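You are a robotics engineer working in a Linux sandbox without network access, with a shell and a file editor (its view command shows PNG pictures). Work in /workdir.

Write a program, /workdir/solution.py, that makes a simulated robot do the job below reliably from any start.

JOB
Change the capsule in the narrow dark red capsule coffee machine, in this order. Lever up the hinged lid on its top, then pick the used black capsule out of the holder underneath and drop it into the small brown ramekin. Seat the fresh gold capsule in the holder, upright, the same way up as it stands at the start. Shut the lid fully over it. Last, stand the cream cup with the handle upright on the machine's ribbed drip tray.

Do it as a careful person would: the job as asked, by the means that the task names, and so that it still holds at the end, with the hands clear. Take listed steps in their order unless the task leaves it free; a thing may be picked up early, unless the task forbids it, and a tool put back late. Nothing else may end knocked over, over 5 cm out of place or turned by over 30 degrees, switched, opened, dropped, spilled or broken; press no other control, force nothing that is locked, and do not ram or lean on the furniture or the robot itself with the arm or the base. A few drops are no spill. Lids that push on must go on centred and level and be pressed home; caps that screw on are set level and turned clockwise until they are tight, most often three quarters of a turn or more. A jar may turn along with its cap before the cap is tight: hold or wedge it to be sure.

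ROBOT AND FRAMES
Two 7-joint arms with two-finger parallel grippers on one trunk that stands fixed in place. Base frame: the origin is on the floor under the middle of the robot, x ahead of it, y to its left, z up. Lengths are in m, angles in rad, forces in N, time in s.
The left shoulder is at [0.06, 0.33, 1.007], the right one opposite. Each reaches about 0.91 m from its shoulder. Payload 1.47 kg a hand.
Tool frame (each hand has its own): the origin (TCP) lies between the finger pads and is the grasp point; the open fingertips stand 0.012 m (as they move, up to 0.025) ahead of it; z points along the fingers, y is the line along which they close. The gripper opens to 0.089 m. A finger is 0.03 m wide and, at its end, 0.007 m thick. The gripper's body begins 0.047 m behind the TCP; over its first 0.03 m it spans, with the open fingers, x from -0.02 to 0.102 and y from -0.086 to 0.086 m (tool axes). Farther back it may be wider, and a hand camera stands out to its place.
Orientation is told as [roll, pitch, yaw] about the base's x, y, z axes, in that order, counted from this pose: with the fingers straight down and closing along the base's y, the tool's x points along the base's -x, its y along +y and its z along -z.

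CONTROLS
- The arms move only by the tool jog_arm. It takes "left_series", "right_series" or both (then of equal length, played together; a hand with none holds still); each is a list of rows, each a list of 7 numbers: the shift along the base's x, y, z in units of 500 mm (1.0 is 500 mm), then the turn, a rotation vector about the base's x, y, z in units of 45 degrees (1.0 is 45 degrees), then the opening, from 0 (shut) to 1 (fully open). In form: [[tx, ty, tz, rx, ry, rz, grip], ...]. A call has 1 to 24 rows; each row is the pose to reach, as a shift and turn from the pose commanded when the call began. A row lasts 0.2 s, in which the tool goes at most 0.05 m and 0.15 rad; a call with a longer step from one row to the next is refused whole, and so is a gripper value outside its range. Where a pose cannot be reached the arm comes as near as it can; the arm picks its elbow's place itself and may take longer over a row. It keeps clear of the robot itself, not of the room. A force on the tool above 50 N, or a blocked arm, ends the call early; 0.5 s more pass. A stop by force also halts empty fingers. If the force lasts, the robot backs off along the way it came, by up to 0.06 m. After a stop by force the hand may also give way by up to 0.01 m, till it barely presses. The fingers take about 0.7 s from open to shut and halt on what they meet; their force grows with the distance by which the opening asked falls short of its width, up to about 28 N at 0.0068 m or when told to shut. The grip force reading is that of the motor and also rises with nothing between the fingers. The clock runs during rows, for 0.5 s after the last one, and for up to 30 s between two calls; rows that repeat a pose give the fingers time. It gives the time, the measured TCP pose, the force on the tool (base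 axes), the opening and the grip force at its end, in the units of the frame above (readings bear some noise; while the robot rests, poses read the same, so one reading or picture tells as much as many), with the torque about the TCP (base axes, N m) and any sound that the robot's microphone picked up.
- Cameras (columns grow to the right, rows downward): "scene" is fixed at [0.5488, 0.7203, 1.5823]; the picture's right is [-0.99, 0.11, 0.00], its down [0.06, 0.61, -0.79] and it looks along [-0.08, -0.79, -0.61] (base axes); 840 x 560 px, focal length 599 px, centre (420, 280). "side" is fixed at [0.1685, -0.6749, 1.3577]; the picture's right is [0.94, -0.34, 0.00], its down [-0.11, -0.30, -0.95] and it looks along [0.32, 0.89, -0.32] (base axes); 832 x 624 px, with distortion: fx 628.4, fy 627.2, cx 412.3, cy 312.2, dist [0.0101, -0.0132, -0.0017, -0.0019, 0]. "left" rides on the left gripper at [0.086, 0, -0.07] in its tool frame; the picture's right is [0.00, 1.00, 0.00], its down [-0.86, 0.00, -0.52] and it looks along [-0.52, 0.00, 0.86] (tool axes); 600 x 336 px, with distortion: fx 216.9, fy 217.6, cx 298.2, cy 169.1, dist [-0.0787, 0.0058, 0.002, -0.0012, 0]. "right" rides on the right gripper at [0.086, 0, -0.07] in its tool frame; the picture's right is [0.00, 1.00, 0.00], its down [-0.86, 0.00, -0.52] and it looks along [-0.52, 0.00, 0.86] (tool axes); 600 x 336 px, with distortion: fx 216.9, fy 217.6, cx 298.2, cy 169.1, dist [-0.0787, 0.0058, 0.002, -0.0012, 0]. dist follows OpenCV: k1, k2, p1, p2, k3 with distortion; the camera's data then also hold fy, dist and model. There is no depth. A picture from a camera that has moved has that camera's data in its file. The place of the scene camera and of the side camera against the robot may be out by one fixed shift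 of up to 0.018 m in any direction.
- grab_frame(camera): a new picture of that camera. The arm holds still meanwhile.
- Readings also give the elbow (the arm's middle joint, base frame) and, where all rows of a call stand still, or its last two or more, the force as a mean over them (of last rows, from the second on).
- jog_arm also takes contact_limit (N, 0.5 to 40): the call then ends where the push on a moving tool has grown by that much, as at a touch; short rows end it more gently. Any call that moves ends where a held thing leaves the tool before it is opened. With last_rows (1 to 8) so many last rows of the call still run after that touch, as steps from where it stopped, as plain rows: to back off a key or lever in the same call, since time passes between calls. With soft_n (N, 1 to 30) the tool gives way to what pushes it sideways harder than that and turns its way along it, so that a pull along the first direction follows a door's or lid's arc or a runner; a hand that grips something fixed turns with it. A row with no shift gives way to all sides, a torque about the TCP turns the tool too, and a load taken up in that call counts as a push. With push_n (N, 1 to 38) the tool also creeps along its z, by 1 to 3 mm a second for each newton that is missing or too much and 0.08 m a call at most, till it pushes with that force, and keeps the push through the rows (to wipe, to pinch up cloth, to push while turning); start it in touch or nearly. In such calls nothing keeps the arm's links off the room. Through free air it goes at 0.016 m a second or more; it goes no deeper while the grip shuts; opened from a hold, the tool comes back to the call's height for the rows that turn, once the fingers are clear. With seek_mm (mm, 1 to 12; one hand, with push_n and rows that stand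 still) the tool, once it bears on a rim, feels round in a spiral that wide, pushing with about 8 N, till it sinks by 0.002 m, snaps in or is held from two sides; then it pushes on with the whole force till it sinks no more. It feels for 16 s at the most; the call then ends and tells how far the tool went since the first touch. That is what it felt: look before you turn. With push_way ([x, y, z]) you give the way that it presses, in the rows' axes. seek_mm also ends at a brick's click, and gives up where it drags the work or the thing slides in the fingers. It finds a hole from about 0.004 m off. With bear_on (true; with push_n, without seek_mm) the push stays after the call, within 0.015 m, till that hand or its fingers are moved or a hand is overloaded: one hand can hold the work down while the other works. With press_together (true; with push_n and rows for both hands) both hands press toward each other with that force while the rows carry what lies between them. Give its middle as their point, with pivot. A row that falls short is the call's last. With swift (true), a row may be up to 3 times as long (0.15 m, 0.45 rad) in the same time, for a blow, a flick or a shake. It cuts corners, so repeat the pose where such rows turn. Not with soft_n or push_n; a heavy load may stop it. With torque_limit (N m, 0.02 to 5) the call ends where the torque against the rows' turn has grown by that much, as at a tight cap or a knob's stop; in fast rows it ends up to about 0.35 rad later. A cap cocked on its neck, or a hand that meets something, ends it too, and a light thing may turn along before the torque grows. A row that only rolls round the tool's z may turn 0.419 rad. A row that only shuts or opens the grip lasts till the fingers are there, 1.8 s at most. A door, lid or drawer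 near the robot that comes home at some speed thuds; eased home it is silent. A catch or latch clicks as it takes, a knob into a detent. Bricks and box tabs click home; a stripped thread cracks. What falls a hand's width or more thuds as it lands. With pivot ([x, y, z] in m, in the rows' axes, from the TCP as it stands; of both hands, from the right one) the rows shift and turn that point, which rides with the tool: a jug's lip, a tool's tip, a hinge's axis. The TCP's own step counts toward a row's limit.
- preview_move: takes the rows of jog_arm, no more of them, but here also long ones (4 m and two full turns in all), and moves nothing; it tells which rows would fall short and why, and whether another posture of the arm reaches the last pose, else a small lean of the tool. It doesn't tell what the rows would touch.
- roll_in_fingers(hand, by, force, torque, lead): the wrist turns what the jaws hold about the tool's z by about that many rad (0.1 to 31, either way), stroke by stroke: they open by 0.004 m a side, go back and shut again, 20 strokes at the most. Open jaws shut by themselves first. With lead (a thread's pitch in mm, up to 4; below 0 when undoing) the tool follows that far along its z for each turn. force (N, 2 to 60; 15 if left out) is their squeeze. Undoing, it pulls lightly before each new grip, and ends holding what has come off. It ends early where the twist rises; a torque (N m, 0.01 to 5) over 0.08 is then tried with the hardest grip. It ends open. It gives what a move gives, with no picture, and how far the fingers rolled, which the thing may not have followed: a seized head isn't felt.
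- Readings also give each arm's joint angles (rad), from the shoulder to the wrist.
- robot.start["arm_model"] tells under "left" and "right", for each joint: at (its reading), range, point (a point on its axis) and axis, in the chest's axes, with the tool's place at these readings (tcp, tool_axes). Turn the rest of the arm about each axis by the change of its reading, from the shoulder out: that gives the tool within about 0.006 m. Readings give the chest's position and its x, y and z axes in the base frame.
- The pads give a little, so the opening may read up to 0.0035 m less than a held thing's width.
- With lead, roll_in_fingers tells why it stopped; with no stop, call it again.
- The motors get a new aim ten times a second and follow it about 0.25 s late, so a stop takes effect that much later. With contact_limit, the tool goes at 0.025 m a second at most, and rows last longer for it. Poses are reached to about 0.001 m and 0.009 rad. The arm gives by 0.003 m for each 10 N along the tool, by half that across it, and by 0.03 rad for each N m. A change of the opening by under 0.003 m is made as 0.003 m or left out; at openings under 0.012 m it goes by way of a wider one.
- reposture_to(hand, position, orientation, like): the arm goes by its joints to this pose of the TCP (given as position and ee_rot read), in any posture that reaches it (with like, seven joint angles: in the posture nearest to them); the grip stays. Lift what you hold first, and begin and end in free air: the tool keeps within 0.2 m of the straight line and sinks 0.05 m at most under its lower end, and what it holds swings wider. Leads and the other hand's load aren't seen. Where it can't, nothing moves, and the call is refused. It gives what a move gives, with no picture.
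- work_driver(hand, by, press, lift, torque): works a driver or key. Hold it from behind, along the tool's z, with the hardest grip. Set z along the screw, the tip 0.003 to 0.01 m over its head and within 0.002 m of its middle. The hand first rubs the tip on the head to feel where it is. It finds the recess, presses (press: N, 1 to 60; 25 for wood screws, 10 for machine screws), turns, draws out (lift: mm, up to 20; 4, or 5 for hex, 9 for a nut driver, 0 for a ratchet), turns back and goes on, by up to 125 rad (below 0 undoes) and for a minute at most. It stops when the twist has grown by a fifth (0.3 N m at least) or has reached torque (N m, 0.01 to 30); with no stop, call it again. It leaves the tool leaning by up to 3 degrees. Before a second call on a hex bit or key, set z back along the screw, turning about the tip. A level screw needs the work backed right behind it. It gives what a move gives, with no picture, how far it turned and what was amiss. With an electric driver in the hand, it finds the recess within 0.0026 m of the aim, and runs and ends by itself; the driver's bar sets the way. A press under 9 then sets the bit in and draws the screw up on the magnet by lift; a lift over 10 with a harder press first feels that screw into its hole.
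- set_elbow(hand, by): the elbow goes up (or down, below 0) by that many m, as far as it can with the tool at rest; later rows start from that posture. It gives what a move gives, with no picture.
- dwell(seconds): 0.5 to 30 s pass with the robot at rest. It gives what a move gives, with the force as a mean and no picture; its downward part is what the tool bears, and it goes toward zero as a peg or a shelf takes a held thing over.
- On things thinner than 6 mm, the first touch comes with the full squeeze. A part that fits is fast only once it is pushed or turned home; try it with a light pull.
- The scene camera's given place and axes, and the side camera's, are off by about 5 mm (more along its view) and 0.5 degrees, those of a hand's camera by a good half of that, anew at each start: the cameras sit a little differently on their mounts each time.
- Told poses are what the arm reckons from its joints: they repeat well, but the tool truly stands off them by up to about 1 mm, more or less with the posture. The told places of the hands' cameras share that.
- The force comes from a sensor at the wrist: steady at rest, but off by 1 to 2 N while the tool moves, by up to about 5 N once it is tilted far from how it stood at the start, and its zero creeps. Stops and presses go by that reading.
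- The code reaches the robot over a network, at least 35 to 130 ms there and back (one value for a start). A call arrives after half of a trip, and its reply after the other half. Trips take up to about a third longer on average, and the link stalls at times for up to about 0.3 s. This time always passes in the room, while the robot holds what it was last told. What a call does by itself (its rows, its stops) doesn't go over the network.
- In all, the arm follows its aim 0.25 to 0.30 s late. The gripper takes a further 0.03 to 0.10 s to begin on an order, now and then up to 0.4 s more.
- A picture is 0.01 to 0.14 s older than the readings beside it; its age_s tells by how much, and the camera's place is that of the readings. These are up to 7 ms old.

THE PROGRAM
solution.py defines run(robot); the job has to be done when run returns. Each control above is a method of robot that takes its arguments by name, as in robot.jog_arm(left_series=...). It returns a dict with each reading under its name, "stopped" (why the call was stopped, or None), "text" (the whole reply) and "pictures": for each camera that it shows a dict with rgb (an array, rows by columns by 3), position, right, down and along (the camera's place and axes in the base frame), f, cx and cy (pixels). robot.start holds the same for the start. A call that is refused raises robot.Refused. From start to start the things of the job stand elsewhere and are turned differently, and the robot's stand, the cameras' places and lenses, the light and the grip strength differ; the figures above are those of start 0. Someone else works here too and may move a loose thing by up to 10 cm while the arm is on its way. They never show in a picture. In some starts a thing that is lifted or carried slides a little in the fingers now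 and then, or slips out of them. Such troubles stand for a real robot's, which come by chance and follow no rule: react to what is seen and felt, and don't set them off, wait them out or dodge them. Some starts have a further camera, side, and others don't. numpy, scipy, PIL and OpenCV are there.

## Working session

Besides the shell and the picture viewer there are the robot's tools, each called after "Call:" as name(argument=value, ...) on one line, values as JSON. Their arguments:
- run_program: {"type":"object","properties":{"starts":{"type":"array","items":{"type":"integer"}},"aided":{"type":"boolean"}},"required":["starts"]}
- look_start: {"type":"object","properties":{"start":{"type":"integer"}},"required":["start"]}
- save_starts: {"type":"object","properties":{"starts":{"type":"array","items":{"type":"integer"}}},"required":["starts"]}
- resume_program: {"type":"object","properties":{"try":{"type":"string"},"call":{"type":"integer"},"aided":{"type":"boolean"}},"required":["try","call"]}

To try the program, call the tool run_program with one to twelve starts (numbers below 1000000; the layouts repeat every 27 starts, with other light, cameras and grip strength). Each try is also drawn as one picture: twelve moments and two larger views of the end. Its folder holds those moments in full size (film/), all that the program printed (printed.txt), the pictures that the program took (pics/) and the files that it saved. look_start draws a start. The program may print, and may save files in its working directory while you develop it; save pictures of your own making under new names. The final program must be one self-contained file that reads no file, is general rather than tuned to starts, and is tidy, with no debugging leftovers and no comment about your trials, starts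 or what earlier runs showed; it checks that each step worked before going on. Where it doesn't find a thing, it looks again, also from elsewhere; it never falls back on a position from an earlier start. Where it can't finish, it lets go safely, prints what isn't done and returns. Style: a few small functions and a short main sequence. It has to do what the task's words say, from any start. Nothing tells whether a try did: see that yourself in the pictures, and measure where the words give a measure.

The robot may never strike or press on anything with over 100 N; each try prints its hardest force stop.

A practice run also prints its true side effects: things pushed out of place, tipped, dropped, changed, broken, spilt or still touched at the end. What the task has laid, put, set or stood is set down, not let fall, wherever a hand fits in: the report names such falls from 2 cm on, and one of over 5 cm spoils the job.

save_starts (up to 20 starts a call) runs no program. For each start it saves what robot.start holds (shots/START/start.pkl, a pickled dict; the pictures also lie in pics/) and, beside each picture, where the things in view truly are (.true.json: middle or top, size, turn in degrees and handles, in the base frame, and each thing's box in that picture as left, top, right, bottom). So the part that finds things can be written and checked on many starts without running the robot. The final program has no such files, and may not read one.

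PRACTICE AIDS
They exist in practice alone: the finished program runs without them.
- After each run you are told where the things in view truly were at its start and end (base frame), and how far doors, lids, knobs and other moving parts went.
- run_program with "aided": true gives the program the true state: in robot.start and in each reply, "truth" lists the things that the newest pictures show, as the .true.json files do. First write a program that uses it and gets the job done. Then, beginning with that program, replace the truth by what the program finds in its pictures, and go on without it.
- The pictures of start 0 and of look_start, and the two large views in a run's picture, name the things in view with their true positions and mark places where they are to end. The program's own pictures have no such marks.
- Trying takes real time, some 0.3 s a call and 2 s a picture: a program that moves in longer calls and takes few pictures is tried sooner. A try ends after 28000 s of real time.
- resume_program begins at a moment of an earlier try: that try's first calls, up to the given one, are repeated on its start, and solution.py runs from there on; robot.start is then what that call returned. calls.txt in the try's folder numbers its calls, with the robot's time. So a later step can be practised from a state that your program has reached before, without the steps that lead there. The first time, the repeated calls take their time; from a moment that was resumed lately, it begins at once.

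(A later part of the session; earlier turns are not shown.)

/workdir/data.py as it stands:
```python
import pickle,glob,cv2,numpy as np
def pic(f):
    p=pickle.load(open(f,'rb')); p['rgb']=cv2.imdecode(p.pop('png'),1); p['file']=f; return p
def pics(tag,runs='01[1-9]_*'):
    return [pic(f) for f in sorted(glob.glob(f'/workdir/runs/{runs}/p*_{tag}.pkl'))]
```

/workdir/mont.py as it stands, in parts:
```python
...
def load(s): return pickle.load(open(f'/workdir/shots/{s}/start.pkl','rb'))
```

```bash
cd /workdir && cat pl.py && cat t_l.py && cat t_v.py && cat /tmp/col.py
```

```text
import sys,os,time
src=''.join(open('/workdir/src/'+f).read() for f in os.environ.get('SRC','a_base.py b_room.py c_view.py c_mod.py').split())
exec(compile(src,'src','exec'),globals())
from data import *; from mont import *; from tr import things; from lst import truth
np.set_printoptions(precision=2,suppress=True,linewidth=200)
CAM=np.array([[0,1,0],[-.855,0,-.519],[-.519,0,.855]])
def toolview(p): return View(dict(p,position=np.array([.086,0,-.07]),right=CAM[0],down=CAM[1],along=CAM[2]))
def mount(ps):
    V=[toolview(p) for p in ps]
    return best(lambda g:sum(v.edge(FINGERS-(g@CAM)[:,None,None]) for v in V)/len(V),np.zeros(3),[.006]*3,[.001]*3,4)
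def draw(p,v,S,z=3,box=None,flip=True,col=(0,255,0),im=None):
    if im is None: im=cv2.resize((255*(p['rgb']/255)**.7).astype(np.uint8),None,fx=z,fy=z,interpolation=cv2.INTER_CUBIC)
    px=(v.pixels(S)+.5)*z-.5
    if px.ndim==3: px=px.mean(1)
    for q in px: cv2.circle(im,tuple(int(round(c)) for c in q),1,col,-1)
    return im
def crop(im,v,c,z,w,h,flip=True):
    x,y=((v.pixels(np.array(c))+.5)*z).astype(int); im=cv2.copyMakeBorder(im,2000,2000,2000,2000,0)[2000+y-h//2:2000+y+h//2,2000+x-w//2:2000+x+w//2]
    return im[::-1,::-1].copy() if flip else im.copy()
import functools
@functools.lru_cache(None)
def runmount(run,cam):
    s=int(run.split('start')[1]); ps=[]
    for f in sorted(glob.glob(run+f'/p*_{cam}.pkl')):
        p=pic(f)
        if any(k in f for k in('p02','p03','machine','holder','seated','_open')): ps.append(p)
    import json
    ps.append(dict(ps[0],rgb=cv2.imread(run+f'/pics/000_{cam}.png')[:,:,::-1]))
    v=toolview(dict(ps[0],rgb=np.mean([p['rgb'] for p in ps],0)))
    return best(lambda g:v.edge(FINGERS-(g@CAM)[:,None,None]),np.zeros(3),[.006,.006,.01],[.001]*3,4)[0]
def view(p): return View(p,(p['mount'] if 'mount' in p else runmount(os.path.dirname(p['file']),p['cam'])) if p['cam'] in('left','right') else np.zeros(3))
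def place(S,m):
    m=np.atleast_2d(m); c,s=np.cos(np.radians(m[:,2])),np.sin(np.radians(m[:,2])); sh=(-1,)+(1,)*(S.ndim-1); c=c.reshape(sh); s=s.reshape(sh)
    return np.stack([m[:,0].reshape(sh)+c*S[...,0]-s*S[...,1],m[:,1].reshape(sh)+s*S[...,0]+c*S[...,1],S[...,2]+0*c],-1)
def orthoavg(P,o,ex,ey,w,h,res):
    X,Y=np.meshgrid(np.arange(int(w/res))*res,np.arange(int(h/res))*res)
    G=np.array(o)+X[...,None]*np.array(ex)+Y[...,None]*np.array(ey); A=[]
    for p in P:
        v=view(p); A.append(cv2.remap(p['rgb'],v.pixels(place(G,things(p['T'])['machine'])[0]),None,cv2.INTER_CUBIC))
    return (255*(np.mean(A,0)/255)**.6).astype(np.uint8)

def fakeroom(m):
    r=Room.__new__(Room); r.origin=np.r_[m[:2],0]; r.yaw=m[2]; r.ramekin=r.cup=None; return r
LAST=[0]; _best=best
def best(*a,**k):
    r=_best(*a,**k); LAST[0]=r[1]; return r
from t_v import *
def ev(name,items,thing,key,near):
    R=[];N=[]; lv=thing.level; thing.level=-1
    for nm,V,o in items:
        if key not in o or o[key][2]>.89: continue
        r=fakeroom(o['machine']); n=o[key]+[.02,.03,0] if near else None
        a=locate(r,thing,V,n); s=LAST[0]; b=locate(r,thing,V,n,[o[key]]); R.append([np.linalg.norm((a-o[key])[:2])*1000,s,LAST[0],*r.local(b)[:2]]); N.append(nm)
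    thing.level=lv; R=np.array(R); i=np.argsort(R[:,1]-R[:,2])
    print(name,len(R),'err',np.percentile(R[:,0],[50,90,100]),'true',np.percentile(R[:,1],[0,10,50]),'false',np.percentile(R[:,2],[50,90,100]),[(N[k],R[k].round(2).tolist()) for k in i[:2]])
def one(P): return [(p['file'][14:],[view(p)],things(p['T'])) for p in P]
if __name__=='__main__':
  S=[x for x in sets() if x[0][0]!='s' and x[0][-1] in '01' and x[0][2]=='3' or x[0][0]=='s' and int(x[0][1:])%3==1]+[(r,[view(pic(f)) for f in sorted(glob.glob(r+'/p*_things_*'))],things(pic(glob.glob(r+'/p03*')[0])['T'])) for r in sorted(glob.glob('runs/014*'))]
  ev('cup',S,CUP,'cup',0); ev('ram',S,RAMEKIN,'ramekin',0); ev('gold',S,FRESH,'gold',0); ev('used',S,USED,'used',0)
  ev('cupv',one(pics('cupv_open_*')),CUP,'cup',1); ev('cuplow',one([p for p in pics('cup_*') if p['position'][2]<=1.03]),CUP,'cup',1)
  ev('ram',one(pics('ramekin_*')+pics('dropped_*')),RAMEKIN,'ramekin',1); ev('goldv',one(pics('goldv_open_*')),FRESH,'gold',1); ev('goldlow',one(pics('gold_left')),FRESH,'gold',1);  ev('usedram',one(pics('dropped_*')),USED,'used',1)
  E=[]
  for p in pics('cupv_open_*'):
    v=view(p); o=things(p['T']); r=fakeroom(o['machine']); t=time.time(); E.append(wrap(handle_direction(v,locate(r,CUP,[v],o['cup']))-o['handle']))
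  print('handle',E,time.time()-t); E=[]
  for p in pics('goldv_open_*'):
    v=view(p); o=things(p['T']); r=fakeroom(o['machine']); t=time.time(); f,h=FRESH.attitude(v,locate(r,FRESH,[v],o['gold'])); E.append((np.round((f-o['gold'])[:2]*1000,1).tolist(),h))
  print('gold',E,time.time()-t)
  print('lid',[(lid_angle(fakeroom(things(p['T'])['machine']),view(p)),things(p['T'])['lid']) for p in pics('machine_*')+pics('holder_*')])
from pl import *
def sets():
    for s in range(40):
        d=load(s); yield f's{s}',[View(d['pictures'][c]) for c in('left','right','scene')],things(truth(s))
    for r in sorted(glob.glob('runs/01[2-9]*')):
        F=sorted(glob.glob(r+'/p*_things_*.pkl'))
        for i in range(0,len(F),3):
            P=[pic(f) for f in F[i:i+3]]; yield r[5:]+f'#{i//3}',[view(p) for p in P],things(P[-1]['T'])
if __name__=='__main__':
  R={'ramekin':[],'cup':[]}; N=[]
  for name,V,o in sets():
    m=o['machine']; N.append(name)
    G=place(np.array(list(product(np.arange(-.3,.08,.004),np.arange(-.68,.4,.004),[0]))),m)[0]
    for k,(r,h,c) in {'ramekin':(RAMEKIN_RADIUS,RAMEKIN_HEIGHT,BROWN),'cup':(CUP_RADIUS,CUP_HEIGHT,CREAM)}.items():
        f=vessel_score(V,r,COUNTER+h,c) if 0 else vessel_score(V,r,h,c)
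        for v in V: v.place=v.place-COUNTER*UP
        t=time.time(); S=np.concatenate([f(p) for p in np.array_split(G,50)])
        for v in V: v.place=v.place+COUNTER*UP
        d=np.linalg.norm((G-o[k])[:,:2],axis=1); near=d<.025
        R[k].append([S[near].max(),S[~near].max(),d[near][S[near].argmax()]*1000,time.time()-t])
  for k in R:
    a=np.array(R[k]); print(k,a.min(0),np.median(a,0),a.max(0))
    for i in np.argsort(a[:,0]-a[:,1])[:8]: print('  ',N[i],a[i])
CAMERA=np.array([.086,0,-.07])
def look_pose(point,yaw,slant,distance):
    p=pose(point,yaw,slant-19)
    return shifted(p,distance*(np.cos(np.radians(slant))*UP-np.sin(np.radians(slant))*toward(yaw))-axes(p)@CAMERA)
def look_at(room,arm,point,distance,slants,turns,tag):
    ps=[look_pose(point,arm.bearing(point)+arm.sign*t,s,distance) for s in slants for t in turns]
    path=first_reached(arm,([p] for p in ps if room.hand_clear(p,margin=.02,fingers=True)))
    if path is None: print('none',tag); return
    print(tag,round(wrap(path[0][3]-arm.bearing(point))*arm.sign),path[0][4]+19,end='; ')
    arm.go(*path); shot(room,arm.side,tag)
def run(robot):
    room=Room(robot); find_machine(room)
    for arm in(room.left,room.right): arm.go(arm.rest)
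    find_loose_things(room)
    arm=room.arms_by_distance(room.origin)[0]; t=robot.T['gold']
    look_at(room,arm,np.array(t['centre']),.18,(10,25,40),(15,45,75),'goldv_open'); withdraw(room,arm)
    arm=room.arms_by_distance(room.cup)[0]
    look_at(room,arm,room.cup+.06*UP,.22,(30,40),(15,45),'cupo_open')
    look_at(room,arm,room.cup+.06*UP,.22,(0,10,20),(15,45,75,105),'cupv_open')
    look_at(room,arm,room.cup+.06*UP,.22,(25,15),(105,90,75),'cups_open')
```

View /workdir/start0/pics/000_scene.png

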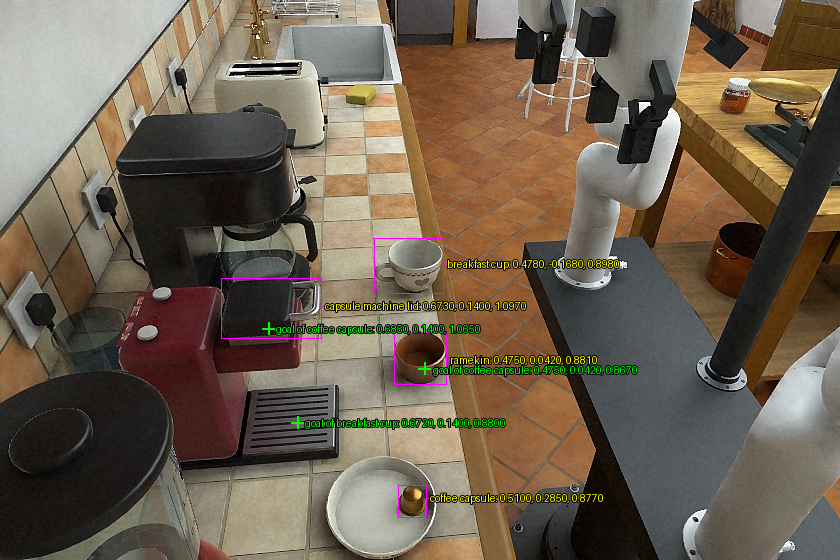

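```bash
cd /workdir && cat data.py tr.py lst.py mont.py; ls runs; ls runs/013_start7; cat runs/013_start7/log.txt | cut -c1-220 | head -150
```

```text
import pickle,glob,cv2,numpy as np
def pic(f):
    p=pickle.load(open(f,'rb')); p['rgb']=cv2.imdecode(p.pop('png'),1); p['file']=f; return p
def pics(tag,runs='01[1-9]_*'):
    return [pic(f) for f in sorted(glob.glob(f'/workdir/runs/{runs}/p*_{tag}.pkl'))]
import numpy as np,json,glob,pickle
from lst import truth
def toward(y): return np.array([np.cos(np.radians(y)),np.sin(np.radians(y)),0])
def things(T):
    o={}
    if 'capsule holder' in T:
        t=T['capsule holder']; o['machine']=np.r_[t['top'][:2],t['yaw']+90]
    elif 'capsule machine lid' in T:
        t=T['capsule machine lid']; yaw=np.degrees(np.arctan2(t['axis'][1],t['axis'][0]))-90; o['machine']=np.r_[(np.array(t['pivot'])-.043*toward(yaw))[:2],yaw]
    if 'capsule machine lid' in T:
        t=T['capsule machine lid']; o['lid']=t['now']
    if 'ramekin' in T: o['ramekin']=np.r_[T['ramekin']['centre'][:2],T['ramekin']['foot_top_z'][0]]
    if 'breakfast cup' in T:
        t=T['breakfast cup']; o['handle']=t['yaw']; o['cup']=np.r_[t['centre'][:2],t['foot_top_z'][0]]-.0165*toward(t['yaw'])
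    for k,n in(('gold','gold'),('gold','coffee capsule'),('used','used'),('dish','capsule dish')):
        if n in T: t=T[n]; o[k]=np.r_[t['centre'][:2],t['foot_top_z'][0]]; o[k+'_tilt']=t['tilt']
    return o
import json,pickle,glob,os,sys
import numpy as np
def truth(s):
    T={}
    for f in sorted(glob.glob(f'shots/{s}/pics/*.true.json')):
        for t in json.load(open(f))['things']:
            T.setdefault(t['name'],t)
    return T
if __name__=='__main__':
  for s in range(40):
    T=truth(s); d=pickle.load(open(f'shots/{s}/start.pkl','rb'))
    print(s,list(d['pictures']),'chest',d['chest position'],'L',d['left_position'],'R',d['right_position'],'scene',d['pictures']['scene']['position'])
    for n,t in T.items():
        print('    ',n,{k:v for k,v in t.items() if k not in('name','box','moves','tilt','shut_open')})
import pickle,cv2,numpy as np,sys
def mont(ims,cols,path,w=None):
    if w: ims=[cv2.resize(i,(w,int(w*ims[0].shape[0]/ims[0].shape[1])),interpolation=cv2.INTER_AREA if w<i.shape[1] else cv2.INTER_CUBIC) for i in ims]
    while len(ims)%cols: ims.append(np.zeros_like(ims[0]))
    cv2.imwrite(path,np.vstack([np.hstack(ims[i:i+cols]) for i in range(0,len(ims),cols)])[:,:,::-1])
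def load(s): return pickle.load(open(f'/workdir/shots/{s}/start.pkl','rb'))
003_start1
004_start1
005_start1
006_start1
007_start1
008_start1
009_start0
010_start0
011_start0
011_start16
012_start12
012_start16
012_start23
012_start5
012_start7
012_start8
013_start13
013_start15
013_start16
013_start19
013_start22
013_start25
013_start3
013_start4
013_start7
014_start1
014_start10
014_start11
014_start14
014_start16
014_start17
014_start18
014_start2
014_start20
014_start21
014_start6
014_start9
calls.txt
film
film.png
log.txt
p01_things_scene.pkl
p02_things_left.pkl
p03_things_right.pkl
p04_machine_left.pkl
p05_holder_left.pkl
p06_hover_left.pkl
p07_ramekin_left.pkl
p08_dropped_left.pkl
p09_gold_scene.pkl
p10_gold_left.pkl
p11_gold_left.pkl
p12_seat1_left.pkl
p13_seated_left.pkl
p14_things_scene.pkl
p15_things_left.pkl
p16_things_right.pkl
p17_cup_right.pkl
p18_cup_right.pkl
p19_cupheld_right.pkl
p20_end_right.pkl
pics
printed.txt
solution.py
1 1.6 jog l  [0.3299 0.2804 1.2497] F [-0.4 -0.6 -0.1] o 0 g 0.0888 q [ 0.6 -0.5 -0.2  1.6 -0.1  2.  -2.6]   ne lid-0.0 amekin[0.57,-0.25,0.881]/0/-176.0 gold[0.51,0.185,0.877]/0/180.0 holder[0.685,0.04,1.065]//-90.0 st 
2 3.1 jog r  [ 0.3297 -0.28    1.25  ] F [-0.3 -0.3  0.5] o 0 g 0.0888 q [ 0.7 -0.5 -0.3  1.6 -0.2  2.  -2.5]   
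3 pic scene find_loose_things<open_lid 
4 pic left find_loose_things<open_lid 
5 pic right find_loose_things<open_lid 
6 6.2 jog l find_machine_closely<open_lid [0.5151 0.0395 1.1297] F [-0.2 -0.3  0.1] o 0 g 0.0888 q [ 0.7 -0.1  0.   1.9 -0.4  1.  -2.3]   e dish[0.55,0.19,0.871]/0/180.0
7 pic left find_machine_closely<open_lid 
8 7.2 jog l withdraw<open_lid [0.5151 0.0399 1.13  ] F [-0.2 -0.3  0.3] o 0 g 0.0888 q [ 0.7 -0.1  0.   1.9 -0.4  1.  -2.3]   
9 preview withdraw<open_lid []
10 9.7 jog l withdraw<open_lid [0.3296 0.2805 1.2501] F [-0.5 -0.4 -0.1] o 0 g 0.0888 q [ 0.5 -0.5 -0.2  1.6 -0.1  2.  -2.6]   
11 preview hold_down<open_lid []
12 14.9 jog r hold_down<open_lid [ 0.6195 -0.0086  0.9308] F [ 0.  -0.3  0.3] o 0 g 0.0 q [ 2.7 -0.6 -2.1  1.9 -0.7  0.6 -2.6]   
13 17.2 jog r touch<hold_down [ 0.6198 -0.0092  0.9087] F [-0.4 -0.5  1.2] o 0 g 0.0 q [ 2.7 -0.7 -2.1  1.9 -0.9  0.5 -2.5] STOP 8 (right hand): touch  
14 19.9 jog r hold_down<open_lid [ 0.6201 -0.009   0.9086] F [-10.2 -10.   28.4] o 0 g 0.0 q [ 2.7 -0.7 -2.1  1.9 -0.9  0.5 -2.5]   
15 24.5 jog l pinch_bar<open_lid [0.4575 0.1487 1.1455] F [-0.1 -0.5  0.3] o 32 g 0.0321 q [ 0.3 -0.7  0.2  2.6 -0.3  0.3 -1.5]   
16 27.5 jog l pinch_bar<open_lid [0.5715 0.0604 1.0962] F [-0.1 -0.5  0.1] o 31 g 0.0321 q [-0.4  0.4  1.1  2.4  0.2 -1.2 -2. ]   
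17 29.7 jog l pinch_bar<open_lid [0.6033 0.0451 1.0976] F [ 0.  -0.4  0.3] o 31 g 0.0321 q [-0.4  0.5  1.   2.3  0.2 -1.2 -2.1]   
18 30.8 jog l fingers<pinch_bar [0.6038 0.045  1.0969] F [ 0.  -0.8  0. ] o 3 g 0.01 q [-0.3  0.5  1.   2.3  0.2 -1.2 -2.1] STOP 1 (left hand): the force on the tool passed its limit at 50 N (the readings are from after 
19 31.6 jog l release_catch<open_lid [0.6048 0.0444 1.0975] F [ 2.7 -3.4 -1.4] o 4 g 0.01 q [-0.4  0.5  1.   2.3  0.2 -1.1 -2.1]   
20 32.4 jog l release_catch<open_lid [0.6052 0.0452 1.0982] F [  2.3  -1.4 -15.1] o 4 g 0.01 q [-0.4  0.5  1.1  2.3  0.2 -1.1 -2.1]   ne lid0.1 holder[0.686,0.041,1.065]//-90.0
21 33.3 jog l release_catch<open_lid [0.607  0.0451 1.1004] F [  4.1   0.1 -26.3] o 9 g 0.01 q [-0.4  0.5  1.1  2.3  0.2 -1.1 -2.1]   holder[0.687,0.04,1.067]//-90.0
22 34.1 jog l release_catch<open_lid [0.6085 0.0453 1.1027] F [  5.    0.1 -29.7] o 11 g 0.01 q [-0.4  0.5  1.1  2.3  0.2 -1.1 -2.1]   holder[0.689,0.041,1.069]//-90.0
23 35.0 jog l release_catch<open_lid [0.6102 0.0436 1.1285] F [ 5.2 -0.2 -0.9] o 1 g 0.01 q [-0.4  0.4  1.1  2.3  0.2 -1.1 -2.1]   ne lid16.5 holder[0.686,0.04,1.065]//-90.0
24 39.2 jog l open_lid [0.704  0.0447 1.2114] F [-4.9  2.2 -6.6] o 3 g 0.01 q [ 0.1  0.2  0.4  1.6  0.1  0.4 -1.5]   ne lid80.0
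25 41.2 jog l fingers<release_bar [0.7039 0.0446 1.2121] F [ 0.2 -0.5  0.2] o 3 g 0.0324 q [ 0.1  0.2  0.4  1.6  0.1  0.4 -1.5]   
26 42.8 jog l release_bar<open_lid [0.6559 0.0747 1.2498] F [ 0.1 -0.8  0.2] o 3 g 0.0324 q [ 0.  -0.   0.4  1.7  0.3  0.5 -1.6]   
27 45.4 jog r open_lid [ 0.6214 -0.0083  0.9476] F [ 0.  -0.2  0.1] o 1 g 0.0 q [ 2.7 -0.6 -2.   1.8 -0.8  0.6 -2.6]   
28 47.4 jog r open_lid [ 0.5519 -0.0654  1.0056] F [-0.1 -0.3  0.2] o 1 g 0.0 q [ 2.  -0.5 -1.5  2.1 -0.6  0.6 -2.7]   
29 48.3 jog r withdraw<open_lid [ 0.5372 -0.0657  1.0051] F [ 0.  -0.6  0.2] o 1 g 0.0 q [ 2.  -0.5 -1.4  2.2 -0.6  0.6 -2.7]   
30 preview withdraw<open_lid []
31 51.9 jog r withdraw<open_lid [ 0.3307 -0.2781  1.2498] F [ 0.2 -0.1 -0.2] o 1 g 0.0 q [ 1.3 -0.7 -0.5  1.6 -0.4  2.1 -2.2]   
32 53.9 rep r unwind<withdraw [ 0.3302 -0.2799  1.2503] F [ 0.1 -0.4 -0.1] o 1 g 0.0 q [ 0.4 -0.5 -0.1  1.6 -0.1  2.  -2.6]   
33 58.3 jog l take_used_capsule<remove_used_capsule [0.6539 0.04   1.1749] F [ 0.2 -0.6 -0.2] o 1 g 0.0888 q [ 0.2  0.4  0.5  1.2 -0.5  1.2 -2.5]   
34 pic left find_holder<take_used_capsule used[0.686,0.039,1.078]/0/179.0
35 59.5 jog l take_used_capsule<remove_used_capsule [0.6847 0.0399 1.1266] F [ 0.2 -0.4  0.2] o 0 g 0.0405 q [ 0.2  0.4  0.4  1.2 -0.5  1.1 -2.4]   
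36 pic left note<take_used_capsule 
37 61.8 jog l touch<take_used_capsule [0.6848 0.0401 1.1069] F [ 0.1 -0.2  0.4] o 0 g 0.0405 q [ 0.2  0.4  0.4  1.3 -0.5  1.  -2.4] STOP 7 (left hand): touch  
38 62.8 jog l take_used_capsule<remove_used_capsule [0.6848 0.0396 1.1078] F [ 0.1 -0.3  0.2] o 0 g 0.0405 q [ 0.2  0.4  0.4  1.3 -0.5  1.1 -2.4]   ne lid79.9
39 64.0 jog l fingers<take_used_capsule [0.6848 0.0397 1.108 ] F [ 0.  -0.3  0.2] o 1 g 0.0243 q [ 0.2  0.4  0.4  1.3 -0.5  1.1 -2.4]   used[0.687,0.04,1.079]/0/179.0
40 66.6 jog l take_used_capsule<remove_used_capsule [0.5903 0.0387 1.1363] F [-0.1 -0.3  0.2] o 0 g 0.0243 q [ 0.1  0.1  0.5  1.6 -0.4  1.  -2.4]   used[0.592,0.039,1.107]/0/179.0
41 preview drop_in_ramekin<remove_used_capsule []
42 71.0 jog l drop_in_ramekin<remove_used_capsule [ 0.571  -0.2497  0.9538] F [ 0.  -0.3 -0.1] o 0 g 0.0243 q [ 0.7  0.9  0.5  1.  -0.8  1.  -2.2]   used[0.573,-0.25,0.924]/0/160.0
43 pic left find_ramekin<drop_in_ramekin used[0.573,-0.25,0.925]/0/160.0
44 72.8 jog l drop_in_ramekin<remove_used_capsule [ 0.5706 -0.251   0.9539] F [-0.2 -0.3  0.3] o 1 g 0.0243 q [ 0.7  0.9  0.5  1.  -0.8  1.  -2.2]   used[0.573,-0.251,0.924]/0/160.0
45 75.0 jog l touch<drop_in_ramekin [ 0.5708 -0.2502  0.9247] F [ 0.  -0.3  0.3] o 0 g 0.0243 q [ 0.7  0.9  0.5  1.1 -0.8  0.9 -2.2]   used[0.573,-0.25,0.895]/0/160.0
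46 76.0 jog l fingers<drop_in_ramekin [ 0.5708 -0.2503  0.925 ] F [ 0.1 -0.5  0.2] o 0 g 0.0359 q [ 0.7  0.9  0.5  1.1 -0.8  0.9 -2.2]   used[0.576,-0.251,0.877]/0/163.0
47 77.3 jog l drop_in_ramekin<remove_used_capsule [ 0.5701 -0.2503  0.9834] F [ 0.2 -0.6  0.1] o 0 g 0.0359 q [ 0.7  0.9  0.5  1.  -0.8  1.  -2.2]   
48 pic left note<drop_in_ramekin 
49 78.4 jog l drop_in_ramekin<remove_used_capsule [ 0.5703 -0.25    1.0046] F [ 0.2 -0.3  0.7] o 1 g 0.0359 q [ 0.7  0.9  0.5  0.9 -0.8  1.1 -2.3]   
50 pic scene find_fresh_capsule<take_fresh_capsule 
51 preview take_fresh_capsule<seat_fresh_capsule []
52 81.7 jog l take_fresh_capsule<seat_fresh_capsule [0.4782 0.1838 0.974 ] F [ 0.2 -0.5 -0.3] o 1 g 0.0888 q [ 0.1 -0.4  0.2  2.6 -0.3  0.5 -2.5]   
53 pic left find_fresh_capsule<take_fresh_capsule 
54 82.9 jog l take_fresh_capsule<seat_fresh_capsule [0.5094 0.1842 0.9266] F [ 0.  -0.4  0.4] o 0 g 0.0405 q [ 0.  -0.2  0.3  2.5 -0.4  0.3 -2.4]   
55 pic left find_fresh_capsule<take_fresh_capsule 
56 84.8 jog l touch<take_fresh_capsule [0.5089 0.1844 0.9054] F [-0.1 -0.5  0.6] o 0 g 0.0405 q [-0.  -0.1  0.3  2.6 -0.6  0.2 -2.3]   
57 85.9 jog l fingers<take_fresh_capsule [0.5089 0.1846 0.9051] F [ 0.  -0.3  0.3] o 0 g 0.0259 q [-0.  -0.1  0.3  2.6 -0.6  0.2 -2.3]   gold[0.51,0.185,0.878]/0/180.0
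58 89.8 jog l seat_fresh_capsule [0.6849 0.0399 1.1366] F [ 0.  -0.3 -0.5] o 1 g 0.0259 q [ 0.1  0.5  0.5  1.2 -0.6  1.1 -2.4]   gold[0.686,0.04,1.109]/0/178.0
59 pic left note<seat_fresh_capsule gold[0.686,0.041,1.109]/0/178.0
60 92.8 jog l touch<seat_fresh_capsule [0.6852 0.0407 1.1059] F [-0.3  0.   0.8] o 0 g 0.0259 q [ 0.1  0.4  0.5  1.3 -0.6  1.  -2.4] STOP 10 (left hand): touch  gold[0.686,0.041,1.079]/0/178.0
61 94.2 jog l fingers<seat_fresh_capsule [0.6849 0.0399 1.106 ] F [-0.1 -0.3  0.3] o 0 g 0.0297 q [ 0.1  0.4  0.5  1.3 -0.6  1.1 -2.4]   gold[0.686,0.041,1.078]/0/178.0
62 95.5 jog l seat_fresh_capsule [0.6834 0.039  1.1264] F [-0.3 -0.5  0.1] o 1 g 0.0297 q [ 0.1  0.4  0.5  1.2 -0.6  1.1 -2.4]   
63 97.0 jog l seat_fresh_capsule [0.6541 0.0388 1.1749] F [ 0.1 -0.4  0.3] o 0 g 0.0888 q [ 0.1  0.4  0.6  1.2 -0.5  1.2 -2.4]   
64 pic left note<seat_fresh_capsule 
65 102.5 jog l pinch_bar<shut_lid [0.6613 0.0706 1.246 ] F [ 0.  -0.6  0.3] o 1 g 0.0321 q [-0.1  0.   0.5  1.7  0.3  0.5 -1.6]   
66 103.5 jog l pinch_bar<shut_lid [0.6808 0.0591 1.2306] F [-0.2 -0.5 -0.1] o 0 g 0.0321 q [-0.   0.1  0.5  1.7  0.2  0.4 -1.5]   
67 105.7 jog l pinch_bar<shut_lid [0.706  0.0446 1.2109] F [ 0.  -0.4  0.2] o 0 g 0.0321 q [ 0.   0.2  0.4  1.6  0.1  0.4 -1.5]   
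68 106.9 jog l fingers<pinch_bar [0.7053 0.0443 1.2104] F [-2.3 -0.4  0.3] o 1 g 0.01 q [ 0.   0.2  0.4  1.6  0.1  0.4 -1.5]   ne lid80.0 gold[0.686,0.04,1.078]/0/178.0
69 111.6 jog l shut_lid [0.6071 0.048  1.1232] F [-3.4  3.5  1.9] o 0 g 0.01 q [-0.3  0.3  1.   2.3  0.2 -0.9 -2. ]   ne lid13.0 gold[0.685,0.044,1.078]/0/177.0 holder[0.684,0.043,1.065]//-90.0
70 112.4 jog l shut_lid [0.6056 0.0477 1.1159] F [-3.6  4.3  2.3] o 1 g 0.01 q [-0.3  0.3  1.   2.3  0.2 -1.  -2. ]   ne lid9.5
71 113.2 jog l shut_lid [0.6044 0.0477 1.1071] F [-4.   4.2  0.9] o 0 g 0.01 q [-0.3  0.4  0.9  2.3  0.2 -1.1 -2. ]   ne lid5.1
72 114.1 jog l shut_lid [0.6039 0.0478 1.1033] F [-4.4  4.8  1.2] o 0 g 0.01 q [-0.3  0.4  0.9  2.3  0.2 -1.1 -2. ]   ne lid3.2
73 114.9 jog l shut_lid [0.6038 0.0477 1.1015] F [-4.   4.8  5.1] o 0 g 0.01 q [-0.3  0.4  0.9  2.3  0.2 -1.1 -2. ]   ne lid2.4 gold[0.685,0.043,1.078]/0/177.0
74 115.7 jog l shut_lid [0.6035 0.0476 1.1008] F [-1.4  4.7 10. ] o 0 g 0.01 q [-0.3  0.5  0.9  2.3  0.1 -1.2 -2. ]   ne lid2.2
75 116.6 jog l shut_lid [0.6037 0.0476 1.1002] F [-2.1  5.8 15.1] o 0 g 0.01 q [-0.2  0.5  0.9  2.3  0.1 -1.2 -2.1]   ne lid2.0
76 117.4 jog l shut_lid [0.6038 0.0476 1.0997] F [-4.5  7.2 18.8] o 0 g 0.01 q [-0.2  0.5  0.9  2.3  0.1 -1.2 -2.1]   ne lid1.9
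77 118.3 jog l shut_lid [0.6042 0.0477 1.099 ] F [-4.3  6.6 24.4] o 0 g 0.01 q [-0.2  0.5  0.9  2.3  0.1 -1.3 -2.1]   ne lid1.7
78 119.1 jog l shut_lid [0.6044 0.046  1.0956] F [-1.1  2.4 24.3] o 0 g 0.01 q [-0.2  0.6  0.8  2.3  0.1 -1.3 -2.1]  ['heard: click'] ne lid-0.0 gold[0.69,0.043,1.078]/0/178.0 holder[0.686,0.041,1.065]//-90.0
79 120.3 jog l shut_lid [0.6042 0.046  1.097 ] F [-0.8  1.4 -1. ] o 0 g 0.01 q [-0.3  0.5  0.9  2.3  0.2 -1.2 -2.1]   ne lid0.0
80 122.1 jog l fingers<release_bar [0.6045 0.0449 1.0973] F [-0.2 -0.7  0.3] o 1 g 0.0321 q [-0.3  0.5  0.9  2.3  0.2 -1.2 -2. ]   ne lid-0.0
81 123.6 jog l release_bar<shut_lid [0.541  0.0743 1.0942] F [ 0.2 -0.5  0.4] o 1 g 0.0321 q [-0.4  0.3  1.   2.6  0.2 -1.2 -1.9]   
82 124.4 jog l withdraw<shut_lid [0.5362 0.0735 1.0942] F [ 0.1 -0.6  0.2] o 0 g 0.0321 q [-0.4  0.2  1.   2.6  0.2 -1.2 -1.9]   
83 preview withdraw<shut_lid []
84 129.2 jog l withdraw<shut_lid [0.3977 0.2115 1.1986] F [ 0.  -0.1  0.3] o 0 g 0.0321 q [ 0.4 -0.6  0.   2.1 -0.2  1.3 -2. ]   
85 131.8 jog l withdraw<shut_lid [0.3289 0.2789 1.2507] F [ 0.  -0.4  0.1] o 1 g 0.0321 q [ 0.5 -0.5 -0.2  1.6 -0.1  2.  -2.6]   
86 pic scene find_loose_things<serve_cup 
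87 pic left find_loose_things<serve_cup 
88 pic right find_loose_things<serve_cup 
89 preview view_cup<serve_cup []
90 134.2 jog r view_cup<serve_cup [ 0.4187 -0.3851  1.06  ] F [-0.1 -0.2 -0.1] o 0 g 0.0888 q [ 0.3 -0.6 -0.3  2.3 -0.3  1.2 -2.6]   
91 pic right find_cup<view_cup 
92 preview serve_cup []
93 137.1 jog r carry_cup<serve_cup [ 0.4715 -0.35    0.9801] F [-0.1 -0.6 -0.1] o 0 g 0.0316 q [-0.  -0.5  0.2  2.7 -1.1  0.7 -1.5]   
94 pic right find_cup<carry_cup 
95 140.2 jog r touch<carry_cup [ 0.4719 -0.3501  0.935 ] F [ 0.2 -0.3  0.1] o 0 g 0.0316 q [-0.1 -0.4  0.3  2.7 -1.2  0.7 -1.3]   
96 141.5 jog r fingers<carry_cup [ 0.4719 -0.3502  0.9353] F [-0.2 -0.9  0.8] o 0 g 0.0105 q [-0.1 -0.4  0.3  2.7 -1.2  0.7 -1.3]   st cup[0.443,-0.37,0.898]/1/105.0
97 146.3 jog r carry_cup<serve_cup [0.6015 0.0531 0.9671] F [ 0.2 -0.8 -1.6] o 0 g 0.0105 q [ 0.1  0.3  0.5  1.9 -1.5  0.3 -1.8]   st cup[0.607,0.019,0.93]/0/170.0
98 147.5 jog r carry_cup<serve_cup [0.6369 0.0779 0.9668] F [ 0.  -1.1 -1.1] o 0 g 0.0105 q [ 0.2  0.5  0.5  1.7 -1.4  0.4 -1.9]   st cup[0.643,0.044,0.929]/0/170.0
99 pic right note<carry_cup st cup[0.643,0.043,0.93]/0/170.0
100 149.4 jog r touch<carry_cup [0.6372 0.078  0.9555] F [-0.1 -0.6 -0.1] o 0 g 0.0105 q [ 0.2  0.5  0.5  1.7 -1.5  0.4 -1.8] STOP 6 (right hand): touch  st cup[0.643,0.044,0.918]/0/170.0
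101 150.8 jog r fingers<carry_cup [0.6372 0.078  0.9555] F [-0.1 -0.5  0.3] o 0 g 0.0257 q [ 0.2  0.5  0.5  1.7 -1.5  0.4 -1.8]   st cup[0.643,0.044,0.918]/0/171.0
102 152.4 jog r serve_cup [0.5938 0.062  0.9939] F [ 0.1 -0.5  0.1] o 0 g 0.0257 q [ 0.1  0.3  0.6  1.9 -1.4  0.4 -1.9]   
103 153.4 jog r withdraw<serve_cup [0.5361 0.0619 0.9934] F [ 0.3 -0.9 -0.3] o 0 g 0.0257 q [ 0.1  0.2  0.6  2.1 -1.4  0.3 -1.8]   
104 preview withdraw<serve_cup []
105 157.5 jog r withdraw<serve_cup [ 0.33   -0.2809  1.2493] F [ 0.4 -0.5 -0.3] o 0 g 0.0257 q [ 0.1 -0.5  0.   1.7  0.   2.  -2.7]   
106 pic right note<serve_cup 
```

```bash
cd /workdir && grep -l "left the tool" runs/*/log.txt; for f in $(grep -l "left the tool" runs/*/log.txt); do echo == $f; grep -B3 -A5 "left the tool" $f | cut -c1-330; done; python3 - <<'E'
import pickle
print({(round(pickle.load(open(f'shots/{s}/start.pkl','rb'))['left_finger_gap'],3),round(pickle.load(open(f'shots/{s}/start.pkl','rb'))['right_finger_gap'],3)) for s in range(40)})
E
```

```text
runs/012_start5/log.txt
runs/012_start7/log.txt
runs/012_start8/log.txt
== runs/012_start5/log.txt
32 57.8 jog l take_used_capsule<remove_used_capsule [0.7345 0.0912 1.1078] F [0.9 0.3 0.8] o 0 g 0.0403 q [-0.2  0.8  1.2  1.1 -1.1  1.3 -2.4]   
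33 59.0 jog l fingers<take_used_capsule [0.7343 0.091  1.1076] F [0.7 0.3 0.9] o 0 g 0.0248 q [-0.2  0.8  1.2  1.1 -1.1  1.3 -2.4]   used[0.736,0.091,1.079]/0/180.0
34 60.2 jog l take_used_capsule<remove_used_capsule [0.7345 0.0904 1.137 ] F [0.6 0.4 0.6] o 0 g 0.0248 q [-0.2  0.8  1.2  1.  -1.1  1.4 -2.4]   used[0.737,0.09,1.108]/0/180.0
35 61.7 jog l take_used_capsule<remove_used_capsule [0.5948 0.0915 1.1414] F [1.1 0.1 0.2] o 0 g 0.0 q [-0.9  0.5  1.7  1.7 -0.9  1.2 -2.2] STOP 4 (left hand): the held thing left the tool ['heard: thud'] 
36 62.5 jog l fingers<let_go [0.5952 0.0916 1.1415] F [0.6 0.3 0.6] o 0 g 0.036 q [-0.9  0.5  1.7  1.7 -0.9  1.2 -2.2]  ['heard: thud'] gold[0.405,0.187,0.022]/67/-73.0 used[0.56,0.235,0.877]/0/180.0
37 63.9 jog l let_go [0.5694 0.0908 1.1847] F [0.6 0.2 0.5] o 1 g 0.036 q [-0.9  0.4  1.8  1.6 -0.8  1.3 -2.2]   gold[0.231,-0.116,0.012]/109/-45.0
38 66.3 jog l withdraw<let_go [0.3296 0.2807 1.2496] F [0.  0.2 0.3] o 0 g 0.036 q [-1.5  0.8  2.6  1.6 -0.5  2.2 -2. ]   
39 pic scene find_loose_things<remove_used_capsule 
40 pic left find_loose_things<remove_used_capsule 
== runs/012_start7/log.txt
26 46.3 jog l withdraw<let_go [0.3953 0.2124 1.2066] F [ 0.1 -0.4  0.4] o 29 g 0.0359 q [ 0.5 -0.6 -0.   1.9 -0.1  1.5 -2. ]   
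27 48.9 jog l withdraw<let_go [0.3291 0.2792 1.2502] F [ 0.  -0.2  0.1] o 29 g 0.0359 q [ 0.6 -0.5 -0.2  1.6 -0.1  2.  -2.6]   
28 51.1 jog r fingers<let_go [ 0.6235 -0.0089  0.9057] F [-0.5 -5.8 22.5] o 0 g 0.0359 q [ 2.7 -0.7 -2.1  1.9 -0.9  0.5 -2.5]   
29 52.1 jog r let_go [ 0.6094 -0.0184  0.9133] F [ 0.2 -0.5 -0.2] o 0 g 0.0356 q [ 2.7 -0.6 -2.1  1.9 -0.9  0.5 -2.5] STOP 3 (right hand): the held thing left the tool  
30 56.0 jog r withdraw<let_go [ 0.3298 -0.279   1.2494] F [ 0.2  0.  -0.4] o 1 g 0.0356 q [ 1.3 -0.7 -0.5  1.6 -0.4  2.1 -2.2]   
31 pic scene find_loose_things<open_lid 
32 pic left find_loose_things<open_lid 
33 pic right find_loose_things<open_lid 
34 58.8 jog l find_machine_closely<open_lid [0.515  0.0386 1.1308] F [-0.3 -0.4  0.4] o 0 g 0.0359 q [ 0.7 -0.1  0.   1.9 -0.4  1.  -2.3]   
--
54 97.5 jog l withdraw<let_go [0.3954 0.2115 1.2058] F [ 0.  -0.2  0.3] o 28 g 0.0365 q [ 0.5 -0.6 -0.1  1.9 -0.1  1.5 -2. ]   
55 100.0 jog l withdraw<let_go [0.3292 0.2796 1.2497] F [ 0.   0.  -0.2] o 28 g 0.0365 q [ 0.6 -0.5 -0.2  1.6 -0.1  2.  -2.6]   
56 101.4 jog r fingers<let_go [ 0.6225 -0.0027  0.9057] F [-0.4  0.7 21. ] o 0 g 0.0348 q [ 2.7 -0.7 -2.1  1.8 -0.9  0.5 -2.5]   
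57 102.5 jog r let_go [ 0.6092 -0.0181  0.9169] F [ 0.1 -0.8 -0.1] o 0 g 0.0365 q [ 2.6 -0.7 -2.   1.9 -0.9  0.6 -2.5] STOP 3 (right hand): the held thing left the tool  
58 106.3 jog r withdraw<let_go [ 0.3296 -0.2793  1.2497] F [ 0.  -0.2 -0.3] o 0 g 0.0365 q [ 1.4 -0.7 -0.6  1.6 -0.4  2.1 -2.2]   
59 pic scene find_loose_things<open_lid 
60 pic left find_loose_things<open_lid 
61 pic right find_loose_things<open_lid 
62 110.0 jog l find_machine_closely<open_lid [0.5154 0.0412 1.1294] F [ 0.  -0.4  0.2] o 1 g 0.0365 q [ 0.7 -0.1  0.   1.9 -0.4  1.  -2.3]   
== runs/012_start8/log.txt
52 pic left find_fresh_capsule<take_fresh_capsule 
53 74.6 jog l touch<take_fresh_capsule [0.5087 0.236  0.905 ] F [-0.3  0.1  0.8] o 0 g 0.04 q [ 1.6 -0.9 -1.3  2.5 -1.5  0.9 -1.9]   
54 75.6 jog l fingers<take_fresh_capsule [0.5087 0.236  0.9051] F [-0.3  0.4  1. ] o 0 g 0.0261 q [ 1.6 -0.9 -1.3  2.5 -1.5  0.9 -1.9]   gold[0.51,0.236,0.878]/0/179.0
55 77.3 jog l take_fresh_capsule<seat_fresh_capsule [0.5084 0.2365 0.9364] F [-0.5  0.1  0.7] o 0 g 0.0 q [ 1.6 -0.9 -1.2  2.5 -1.4  0.9 -2. ] STOP 4 (left hand): the held thing left the tool  gold[0.511,0.238,0.877]/0/172.0
56 78.6 jog l fingers<let_go [0.5084 0.2365 0.9363] F [-0.4  0.1  0.7] o 0 g 0.036 q [ 1.6 -0.9 -1.2  2.5 -1.4  0.9 -2. ]   
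57 80.0 jog l let_go [0.4835 0.2381 0.98  ] F [-0.4  0.2  0.5] o 0 g 0.036 q [ 1.5 -0.9 -1.   2.5 -1.3  1.1 -2.1]   
58 82.4 jog l withdraw<let_go [0.3303 0.2798 1.2501] F [-0.1  0.3 -0.2] o 0 g 0.036 q [ 1.4 -0.7 -0.6  1.6 -0.4  2.1 -2.1]   
59 pic scene find_fresh_capsule<take_fresh_capsule 
60 preview take_fresh_capsule<seat_fresh_capsule []
{(0.089, 0.089)}
```

```bash
cd /workdir && time python3 t_l.py 2>&1 | cut -c1-400
```

```text
cup 43 err [ 3.16 11.51 14.84] true [0.35 0.39 0.44] false [0.26 0.29 0.3 ] [('013_start7#0', [0.28, 0.35, 0.27, 0.0, -0.58]), ('s37', [3.16, 0.41, 0.3, 0.02, -0.56])]
ram 43 err [ 2.24 16.01 28.64] true [0.47 0.54 0.58] false [0.11 0.14 0.16] [('013_start7#1', [16.97, 0.47, 0.14, -0.15, -0.25]), ('013_start7#0', [17.69, 0.51, 0.16, -0.14, -0.25])]
gold 34 err [ 4.74  7.78 13.04] true [1.13 1.24 1.33] false [0.91 1.   1.03] [('s37', [2.0, 1.13, 0.92, -0.06, -0.16]), ('runs/014_start20', [5.39, 1.26, 1.03, -0.27, 0.24])]
used 9 err [257.6  534.31 535.39] true [0.84 0.88 0.93] false [0.92 1.02 1.09] [('013_start13#1', [234.88, 0.89, 0.89, 0.02, -0.28]), ('013_start15#1', [396.89, 1.09, 1.09, 0.05, -0.26])]
cupv 12 err [1.41 2.21 3.14] true [0.37 0.38 0.4 ] false [0.11 0.17 0.19] [('014_start1/p06_cupv_open_right.pkl', [0.0, 0.4, 0.19, -0.18, -0.31]), ('014_start11/p06_cupv_open_right.pkl', [2.0, 0.37, 0.14, -0.18, -0.48])]
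cuplow 9 err [1.41 2.3  2.56] true [0.27 0.28 0.4 ] false [0.19 0.2  0.21] [('013_start22/p18_cup_right.pkl', [1.0, 0.31, 0.19, -0.24, -0.52]), ('013_start13/p18_cup_right.pkl', [2.0, 0.29, 0.16, -0.19, -0.5])]
ram 26 err [2.24 3.58 4.12] true [0.32 0.34 0.39] false [0.05 0.08 0.11] [('012_start12/p08_ramekin_left.pkl', [3.16, 0.35, 0.11, -0.05, -0.16]), ('013_start3/p07_ramekin_left.pkl', [2.24, 0.35, 0.1, -0.04, -0.26])]
goldv 12 err [5.75 8.87 9.09] true [1. 1. 1.] false [0.84 0.88 0.88] [('014_start20/p04_goldv_open_left.pkl', [7.21, 1.0, 0.88, -0.26, 0.21]), ('014_start17/p04_goldv_open_left.pkl', [4.0, 1.0, 0.88, -0.26, 0.21])]
goldlow 25 err [ 3.61 11.02 12.04] true [1. 1. 1.] false [0.72 0.94 0.97] [('013_start22/p10_gold_left.pkl', [2.24, 1.0, 0.97, -0.27, 0.28]), ('012_start23/p12_gold_left.pkl', [1.0, 1.0, 0.94, -0.27, 0.28])]
usedram 13 err [ 6.71  9.38 11.  ] true [0.92 0.92 0.99] false [0.62 0.84 0.91] [('013_start22/p08_dropped_left.pkl', [4.12, 0.93, 0.86, -0.1, -0.33]), ('013_start7/p08_dropped_left.pkl', [8.94, 0.99, 0.91, -0.02, -0.28])]
handle [-2.0, -1.0, -3.0, -1.0, -2.0, 3.0, 2.0, 2.0, 0.0, 0.0, -2.0, 1.0] 0.1715543270111084
gold [([0.5, 0.0], None), ([0.5, -1.0], None), ([1.0, 0.0], None), ([1.0, 1.0], None), ([-1.1, -0.3], None), ([1.0, 0.0], None), ([1.0, -0.5], None), ([0.0, 0.5], None), ([1.0, 0.0], None), ([0.5, -2.0], None), ([1.0, 1.0], None), ([1.0, -1.0], None)] 0.3224341869354248
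lid [(0, -0.0), (0, -0.0), (3, -0.0), (1, -0.0), (4, -0.0), (0, -0.0), (0, -0.0), (1, -0.0), (0, -0.0), (0, -0.0), (0, -0.0), (0, -0.0), (0, -0.0), (1, -0.0), (0, -0.0), (5, -0.0), (0, -0.0), (0, -0.0), (0, -0.0), (0, -0.0), (0, -0.0), (80, 79.9), (8, 79.1), (80, 79.5), (80, 79.6), (80, 79.7), (80, 79.9), (79, 79.4), (80, 80.0), (8, 80.0), (80, 79.7), (80, 80.0), (80, 80.0), (80, 80.0), (80, 80.0)
real	4m55.162s
user	4m52.257s
sys	0m2.145s
```

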